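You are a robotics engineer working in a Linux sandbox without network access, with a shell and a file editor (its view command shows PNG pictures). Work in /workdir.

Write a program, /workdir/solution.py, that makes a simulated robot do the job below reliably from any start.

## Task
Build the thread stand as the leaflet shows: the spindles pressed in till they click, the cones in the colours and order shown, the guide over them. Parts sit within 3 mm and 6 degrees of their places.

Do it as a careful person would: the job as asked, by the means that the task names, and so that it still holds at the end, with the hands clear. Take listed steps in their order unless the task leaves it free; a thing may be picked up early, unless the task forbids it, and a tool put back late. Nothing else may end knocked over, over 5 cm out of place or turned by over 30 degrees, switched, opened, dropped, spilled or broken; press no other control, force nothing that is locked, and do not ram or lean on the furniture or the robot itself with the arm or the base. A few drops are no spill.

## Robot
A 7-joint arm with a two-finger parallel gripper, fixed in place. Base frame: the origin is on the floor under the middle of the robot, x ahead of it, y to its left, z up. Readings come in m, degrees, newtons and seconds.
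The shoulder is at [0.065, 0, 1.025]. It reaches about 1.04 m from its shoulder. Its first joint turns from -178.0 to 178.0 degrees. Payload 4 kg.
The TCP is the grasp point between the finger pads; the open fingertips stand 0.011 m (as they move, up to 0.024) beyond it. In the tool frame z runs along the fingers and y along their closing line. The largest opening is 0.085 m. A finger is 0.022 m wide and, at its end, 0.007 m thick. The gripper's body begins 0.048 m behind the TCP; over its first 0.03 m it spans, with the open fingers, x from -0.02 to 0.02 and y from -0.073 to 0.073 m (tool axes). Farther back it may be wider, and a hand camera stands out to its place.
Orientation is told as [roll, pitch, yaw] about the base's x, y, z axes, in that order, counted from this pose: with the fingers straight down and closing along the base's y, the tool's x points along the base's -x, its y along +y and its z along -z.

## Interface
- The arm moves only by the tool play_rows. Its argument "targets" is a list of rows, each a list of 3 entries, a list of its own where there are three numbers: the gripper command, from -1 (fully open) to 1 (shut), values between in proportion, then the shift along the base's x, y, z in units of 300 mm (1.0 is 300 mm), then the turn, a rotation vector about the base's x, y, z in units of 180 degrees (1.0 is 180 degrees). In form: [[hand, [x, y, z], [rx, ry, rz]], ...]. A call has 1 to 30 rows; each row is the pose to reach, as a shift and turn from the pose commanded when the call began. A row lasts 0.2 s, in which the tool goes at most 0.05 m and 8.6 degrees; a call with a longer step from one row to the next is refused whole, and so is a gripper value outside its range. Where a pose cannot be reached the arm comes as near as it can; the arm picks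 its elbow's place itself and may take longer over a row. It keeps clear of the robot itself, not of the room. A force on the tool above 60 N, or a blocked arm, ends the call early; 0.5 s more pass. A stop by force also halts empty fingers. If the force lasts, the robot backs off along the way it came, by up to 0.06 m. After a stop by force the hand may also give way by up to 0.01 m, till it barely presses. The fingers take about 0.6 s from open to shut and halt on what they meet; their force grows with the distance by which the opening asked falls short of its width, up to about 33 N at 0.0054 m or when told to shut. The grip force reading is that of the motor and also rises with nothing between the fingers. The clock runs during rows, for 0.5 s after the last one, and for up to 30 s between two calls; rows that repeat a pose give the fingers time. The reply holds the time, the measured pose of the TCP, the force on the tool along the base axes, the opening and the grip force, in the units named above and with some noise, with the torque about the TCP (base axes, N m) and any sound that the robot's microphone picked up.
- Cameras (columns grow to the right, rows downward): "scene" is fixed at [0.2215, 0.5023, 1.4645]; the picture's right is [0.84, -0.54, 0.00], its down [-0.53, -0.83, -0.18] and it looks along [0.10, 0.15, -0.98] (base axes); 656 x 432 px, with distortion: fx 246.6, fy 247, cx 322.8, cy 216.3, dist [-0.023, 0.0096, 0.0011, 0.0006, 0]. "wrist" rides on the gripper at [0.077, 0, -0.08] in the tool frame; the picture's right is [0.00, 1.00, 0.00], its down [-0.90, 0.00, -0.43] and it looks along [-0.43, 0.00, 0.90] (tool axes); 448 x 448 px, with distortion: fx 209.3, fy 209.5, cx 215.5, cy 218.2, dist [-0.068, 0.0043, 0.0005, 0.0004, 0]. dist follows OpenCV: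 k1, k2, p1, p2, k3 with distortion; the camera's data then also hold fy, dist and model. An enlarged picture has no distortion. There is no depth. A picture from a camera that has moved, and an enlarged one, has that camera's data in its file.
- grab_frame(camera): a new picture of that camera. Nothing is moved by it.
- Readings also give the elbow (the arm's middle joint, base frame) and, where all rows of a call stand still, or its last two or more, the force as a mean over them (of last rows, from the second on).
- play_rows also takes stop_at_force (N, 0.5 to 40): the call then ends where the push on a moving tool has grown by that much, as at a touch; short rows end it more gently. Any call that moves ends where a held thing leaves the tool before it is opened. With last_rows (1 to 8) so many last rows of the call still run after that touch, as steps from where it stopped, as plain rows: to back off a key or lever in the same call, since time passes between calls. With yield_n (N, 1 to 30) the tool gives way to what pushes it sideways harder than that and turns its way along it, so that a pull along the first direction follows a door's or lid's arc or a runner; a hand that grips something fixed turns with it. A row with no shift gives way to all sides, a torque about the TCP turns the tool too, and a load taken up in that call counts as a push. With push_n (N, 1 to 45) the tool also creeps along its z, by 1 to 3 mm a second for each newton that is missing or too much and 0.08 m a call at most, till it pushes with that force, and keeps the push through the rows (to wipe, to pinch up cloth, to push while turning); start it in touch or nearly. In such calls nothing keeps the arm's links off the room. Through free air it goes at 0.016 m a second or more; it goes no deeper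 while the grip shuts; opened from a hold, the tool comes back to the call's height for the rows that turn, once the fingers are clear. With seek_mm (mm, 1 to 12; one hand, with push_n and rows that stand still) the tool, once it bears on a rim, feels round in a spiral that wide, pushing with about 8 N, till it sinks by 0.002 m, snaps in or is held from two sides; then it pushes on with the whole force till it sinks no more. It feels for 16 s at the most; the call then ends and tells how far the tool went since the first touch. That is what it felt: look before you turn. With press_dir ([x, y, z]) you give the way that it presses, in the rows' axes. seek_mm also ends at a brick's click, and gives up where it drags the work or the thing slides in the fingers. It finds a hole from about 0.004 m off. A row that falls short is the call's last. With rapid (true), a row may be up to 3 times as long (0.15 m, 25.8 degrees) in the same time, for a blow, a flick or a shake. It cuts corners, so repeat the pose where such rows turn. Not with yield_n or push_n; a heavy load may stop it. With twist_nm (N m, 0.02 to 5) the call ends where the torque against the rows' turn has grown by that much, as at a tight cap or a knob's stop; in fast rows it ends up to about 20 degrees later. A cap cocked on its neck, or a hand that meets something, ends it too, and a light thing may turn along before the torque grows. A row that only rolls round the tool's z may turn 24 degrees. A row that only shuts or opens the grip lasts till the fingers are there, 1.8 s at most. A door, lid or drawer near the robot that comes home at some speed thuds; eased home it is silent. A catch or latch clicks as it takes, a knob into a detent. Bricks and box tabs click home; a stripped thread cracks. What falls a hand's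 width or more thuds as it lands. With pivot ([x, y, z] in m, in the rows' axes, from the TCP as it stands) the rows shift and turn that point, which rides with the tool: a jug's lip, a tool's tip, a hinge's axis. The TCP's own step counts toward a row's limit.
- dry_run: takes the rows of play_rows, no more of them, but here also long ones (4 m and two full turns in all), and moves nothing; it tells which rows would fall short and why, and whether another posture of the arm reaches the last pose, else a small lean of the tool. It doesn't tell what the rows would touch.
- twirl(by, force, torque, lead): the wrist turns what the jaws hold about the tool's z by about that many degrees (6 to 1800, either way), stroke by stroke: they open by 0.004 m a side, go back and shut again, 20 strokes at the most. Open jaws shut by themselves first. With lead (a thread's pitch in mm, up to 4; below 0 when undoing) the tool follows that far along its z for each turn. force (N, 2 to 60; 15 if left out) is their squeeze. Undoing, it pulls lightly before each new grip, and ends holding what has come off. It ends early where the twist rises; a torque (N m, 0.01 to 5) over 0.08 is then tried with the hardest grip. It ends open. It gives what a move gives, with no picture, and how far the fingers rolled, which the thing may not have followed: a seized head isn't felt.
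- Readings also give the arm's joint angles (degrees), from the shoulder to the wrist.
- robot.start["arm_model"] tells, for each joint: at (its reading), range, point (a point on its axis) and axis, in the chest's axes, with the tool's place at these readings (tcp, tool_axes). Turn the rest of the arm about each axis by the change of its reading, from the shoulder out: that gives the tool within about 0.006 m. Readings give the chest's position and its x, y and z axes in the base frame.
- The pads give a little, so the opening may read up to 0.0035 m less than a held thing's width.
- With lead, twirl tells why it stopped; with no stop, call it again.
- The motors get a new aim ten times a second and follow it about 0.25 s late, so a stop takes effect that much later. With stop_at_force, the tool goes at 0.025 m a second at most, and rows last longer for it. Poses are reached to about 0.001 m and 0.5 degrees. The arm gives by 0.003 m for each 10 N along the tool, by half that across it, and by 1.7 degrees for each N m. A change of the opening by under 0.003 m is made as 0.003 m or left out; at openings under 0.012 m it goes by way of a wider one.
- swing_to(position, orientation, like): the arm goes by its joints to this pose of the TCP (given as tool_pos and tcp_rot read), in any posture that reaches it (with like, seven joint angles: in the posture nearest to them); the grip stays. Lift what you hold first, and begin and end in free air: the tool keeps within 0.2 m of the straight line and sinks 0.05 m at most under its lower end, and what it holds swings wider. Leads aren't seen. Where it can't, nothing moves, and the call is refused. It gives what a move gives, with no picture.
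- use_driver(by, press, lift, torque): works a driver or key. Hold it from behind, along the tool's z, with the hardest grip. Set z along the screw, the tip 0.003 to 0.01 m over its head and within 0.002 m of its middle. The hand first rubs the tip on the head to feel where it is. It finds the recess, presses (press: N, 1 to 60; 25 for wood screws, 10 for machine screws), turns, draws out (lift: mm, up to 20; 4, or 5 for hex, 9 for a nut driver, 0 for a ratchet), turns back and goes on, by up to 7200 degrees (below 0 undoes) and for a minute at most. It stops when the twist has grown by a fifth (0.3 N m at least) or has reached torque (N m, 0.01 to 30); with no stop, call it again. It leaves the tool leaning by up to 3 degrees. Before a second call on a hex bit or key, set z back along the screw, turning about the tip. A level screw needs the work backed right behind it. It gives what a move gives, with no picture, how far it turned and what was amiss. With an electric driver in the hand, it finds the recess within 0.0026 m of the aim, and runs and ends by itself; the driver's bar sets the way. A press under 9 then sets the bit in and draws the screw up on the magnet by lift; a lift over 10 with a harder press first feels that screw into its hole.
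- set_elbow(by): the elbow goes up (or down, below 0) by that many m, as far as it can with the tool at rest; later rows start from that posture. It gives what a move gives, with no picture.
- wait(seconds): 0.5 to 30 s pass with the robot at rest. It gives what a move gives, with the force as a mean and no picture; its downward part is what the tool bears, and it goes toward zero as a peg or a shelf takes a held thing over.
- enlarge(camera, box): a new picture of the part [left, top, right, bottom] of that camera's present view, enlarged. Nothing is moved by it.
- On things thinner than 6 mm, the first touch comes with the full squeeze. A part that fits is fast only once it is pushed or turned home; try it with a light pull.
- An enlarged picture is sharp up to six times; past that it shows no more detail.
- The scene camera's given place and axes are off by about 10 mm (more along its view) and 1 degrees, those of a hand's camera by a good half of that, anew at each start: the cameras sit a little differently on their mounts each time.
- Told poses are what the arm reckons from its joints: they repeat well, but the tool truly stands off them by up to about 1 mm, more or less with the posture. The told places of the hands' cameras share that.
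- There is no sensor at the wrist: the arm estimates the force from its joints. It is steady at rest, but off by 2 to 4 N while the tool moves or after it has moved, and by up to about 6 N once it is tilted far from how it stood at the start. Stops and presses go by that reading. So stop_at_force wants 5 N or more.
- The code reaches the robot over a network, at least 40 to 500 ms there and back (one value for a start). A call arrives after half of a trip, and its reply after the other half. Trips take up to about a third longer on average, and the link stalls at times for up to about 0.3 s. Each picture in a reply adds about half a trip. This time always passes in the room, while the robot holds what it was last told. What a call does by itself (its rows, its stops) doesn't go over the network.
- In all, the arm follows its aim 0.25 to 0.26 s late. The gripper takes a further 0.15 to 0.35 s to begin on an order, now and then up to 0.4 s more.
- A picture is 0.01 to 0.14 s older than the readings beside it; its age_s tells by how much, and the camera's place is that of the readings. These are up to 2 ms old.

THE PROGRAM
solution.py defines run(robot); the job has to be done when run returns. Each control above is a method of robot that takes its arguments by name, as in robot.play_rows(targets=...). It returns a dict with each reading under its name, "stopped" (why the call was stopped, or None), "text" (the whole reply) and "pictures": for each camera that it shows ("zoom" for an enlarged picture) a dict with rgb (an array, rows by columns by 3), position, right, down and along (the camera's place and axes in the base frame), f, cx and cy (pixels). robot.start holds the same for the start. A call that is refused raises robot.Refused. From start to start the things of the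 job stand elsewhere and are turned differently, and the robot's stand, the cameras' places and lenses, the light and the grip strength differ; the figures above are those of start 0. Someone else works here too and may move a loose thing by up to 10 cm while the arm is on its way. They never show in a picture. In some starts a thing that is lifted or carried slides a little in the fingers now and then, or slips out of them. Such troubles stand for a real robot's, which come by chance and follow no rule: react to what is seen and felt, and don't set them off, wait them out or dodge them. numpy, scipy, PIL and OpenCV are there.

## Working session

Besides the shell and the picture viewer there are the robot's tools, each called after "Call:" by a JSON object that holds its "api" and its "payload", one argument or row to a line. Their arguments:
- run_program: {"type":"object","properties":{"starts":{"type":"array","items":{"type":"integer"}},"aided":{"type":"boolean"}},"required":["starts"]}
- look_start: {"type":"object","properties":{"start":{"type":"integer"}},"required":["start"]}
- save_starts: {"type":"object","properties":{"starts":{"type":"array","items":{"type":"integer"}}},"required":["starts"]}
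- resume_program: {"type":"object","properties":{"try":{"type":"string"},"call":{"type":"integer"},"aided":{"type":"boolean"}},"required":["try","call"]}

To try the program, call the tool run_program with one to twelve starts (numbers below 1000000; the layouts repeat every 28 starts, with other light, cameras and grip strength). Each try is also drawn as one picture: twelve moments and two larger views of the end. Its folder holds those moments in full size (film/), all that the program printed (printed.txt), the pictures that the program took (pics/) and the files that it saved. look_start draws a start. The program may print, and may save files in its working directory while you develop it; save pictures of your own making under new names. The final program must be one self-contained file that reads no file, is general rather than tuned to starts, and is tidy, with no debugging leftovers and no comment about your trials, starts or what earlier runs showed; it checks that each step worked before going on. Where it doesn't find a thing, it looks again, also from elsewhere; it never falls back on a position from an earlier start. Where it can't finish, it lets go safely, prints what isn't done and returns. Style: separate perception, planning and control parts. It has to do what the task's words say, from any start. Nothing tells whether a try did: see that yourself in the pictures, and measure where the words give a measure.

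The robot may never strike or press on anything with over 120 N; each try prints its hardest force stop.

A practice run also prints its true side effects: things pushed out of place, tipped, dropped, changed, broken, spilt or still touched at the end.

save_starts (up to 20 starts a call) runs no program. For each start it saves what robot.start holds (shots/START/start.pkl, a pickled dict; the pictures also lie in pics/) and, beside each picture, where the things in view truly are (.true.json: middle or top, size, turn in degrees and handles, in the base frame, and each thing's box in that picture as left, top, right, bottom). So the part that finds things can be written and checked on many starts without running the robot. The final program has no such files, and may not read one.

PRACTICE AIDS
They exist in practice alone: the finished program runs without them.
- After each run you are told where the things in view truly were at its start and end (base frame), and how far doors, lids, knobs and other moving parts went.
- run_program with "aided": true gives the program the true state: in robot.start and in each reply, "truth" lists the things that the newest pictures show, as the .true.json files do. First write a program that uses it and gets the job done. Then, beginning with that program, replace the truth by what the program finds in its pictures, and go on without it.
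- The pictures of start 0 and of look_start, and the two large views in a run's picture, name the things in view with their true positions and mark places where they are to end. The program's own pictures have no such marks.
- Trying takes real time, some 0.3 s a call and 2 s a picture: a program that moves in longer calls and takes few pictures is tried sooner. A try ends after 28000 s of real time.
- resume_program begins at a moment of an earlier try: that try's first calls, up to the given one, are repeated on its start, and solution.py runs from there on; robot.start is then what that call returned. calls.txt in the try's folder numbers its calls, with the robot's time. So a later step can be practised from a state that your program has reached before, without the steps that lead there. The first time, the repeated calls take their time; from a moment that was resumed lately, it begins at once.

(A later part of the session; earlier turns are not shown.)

View /workdir/runs/038_start2036/film.png

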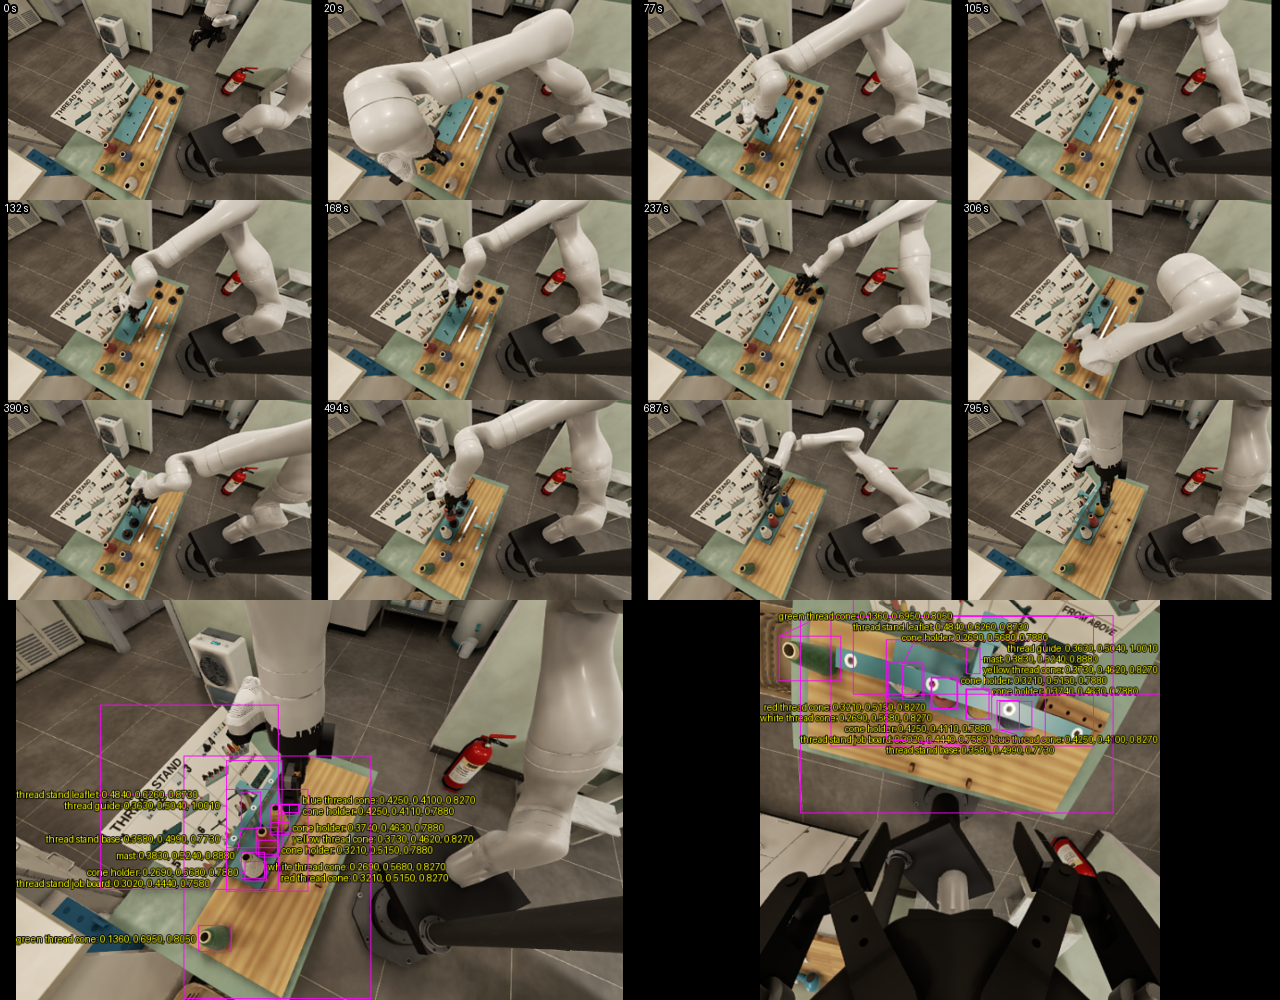

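```bash
cd /workdir && cat runs/03[678]_*/printed.txt | sort | uniq -c | sort -rn; grep -l slipped runs/03[678]_*/printed.txt | wc -l; md5sum solution.py runs/03[678]_*/solution.py | cut -c1-32 | sort | uniq -c; grep -n -E "^(import|from) " solution.py; grep -c -i -E "truth|pickle|open\(|TODO|trial" solution.py
```

```text
     28 The thread stand is built.
      5 Setback: the part slipped out of the fingers
      5 Setback: a part isn't where it was
      1 Setback: there is no way to take the cone holder
      1 Setback: the white mast didn't find its way in
      1 Setback: the seat of the white mast doesn't show clearly
      1 Setback: the blue cone doesn't sit right
4
     29 d2554863aab18749d1849fb71cc48627
6:import copy
7:import itertools
8:from collections import Counter
9:from contextlib import suppress
10:from dataclasses import dataclass, field
11:from functools import cached_property, lru_cache
13:import cv2
14:import numpy as np
15:from scipy.spatial.transform import Rotation
0
```

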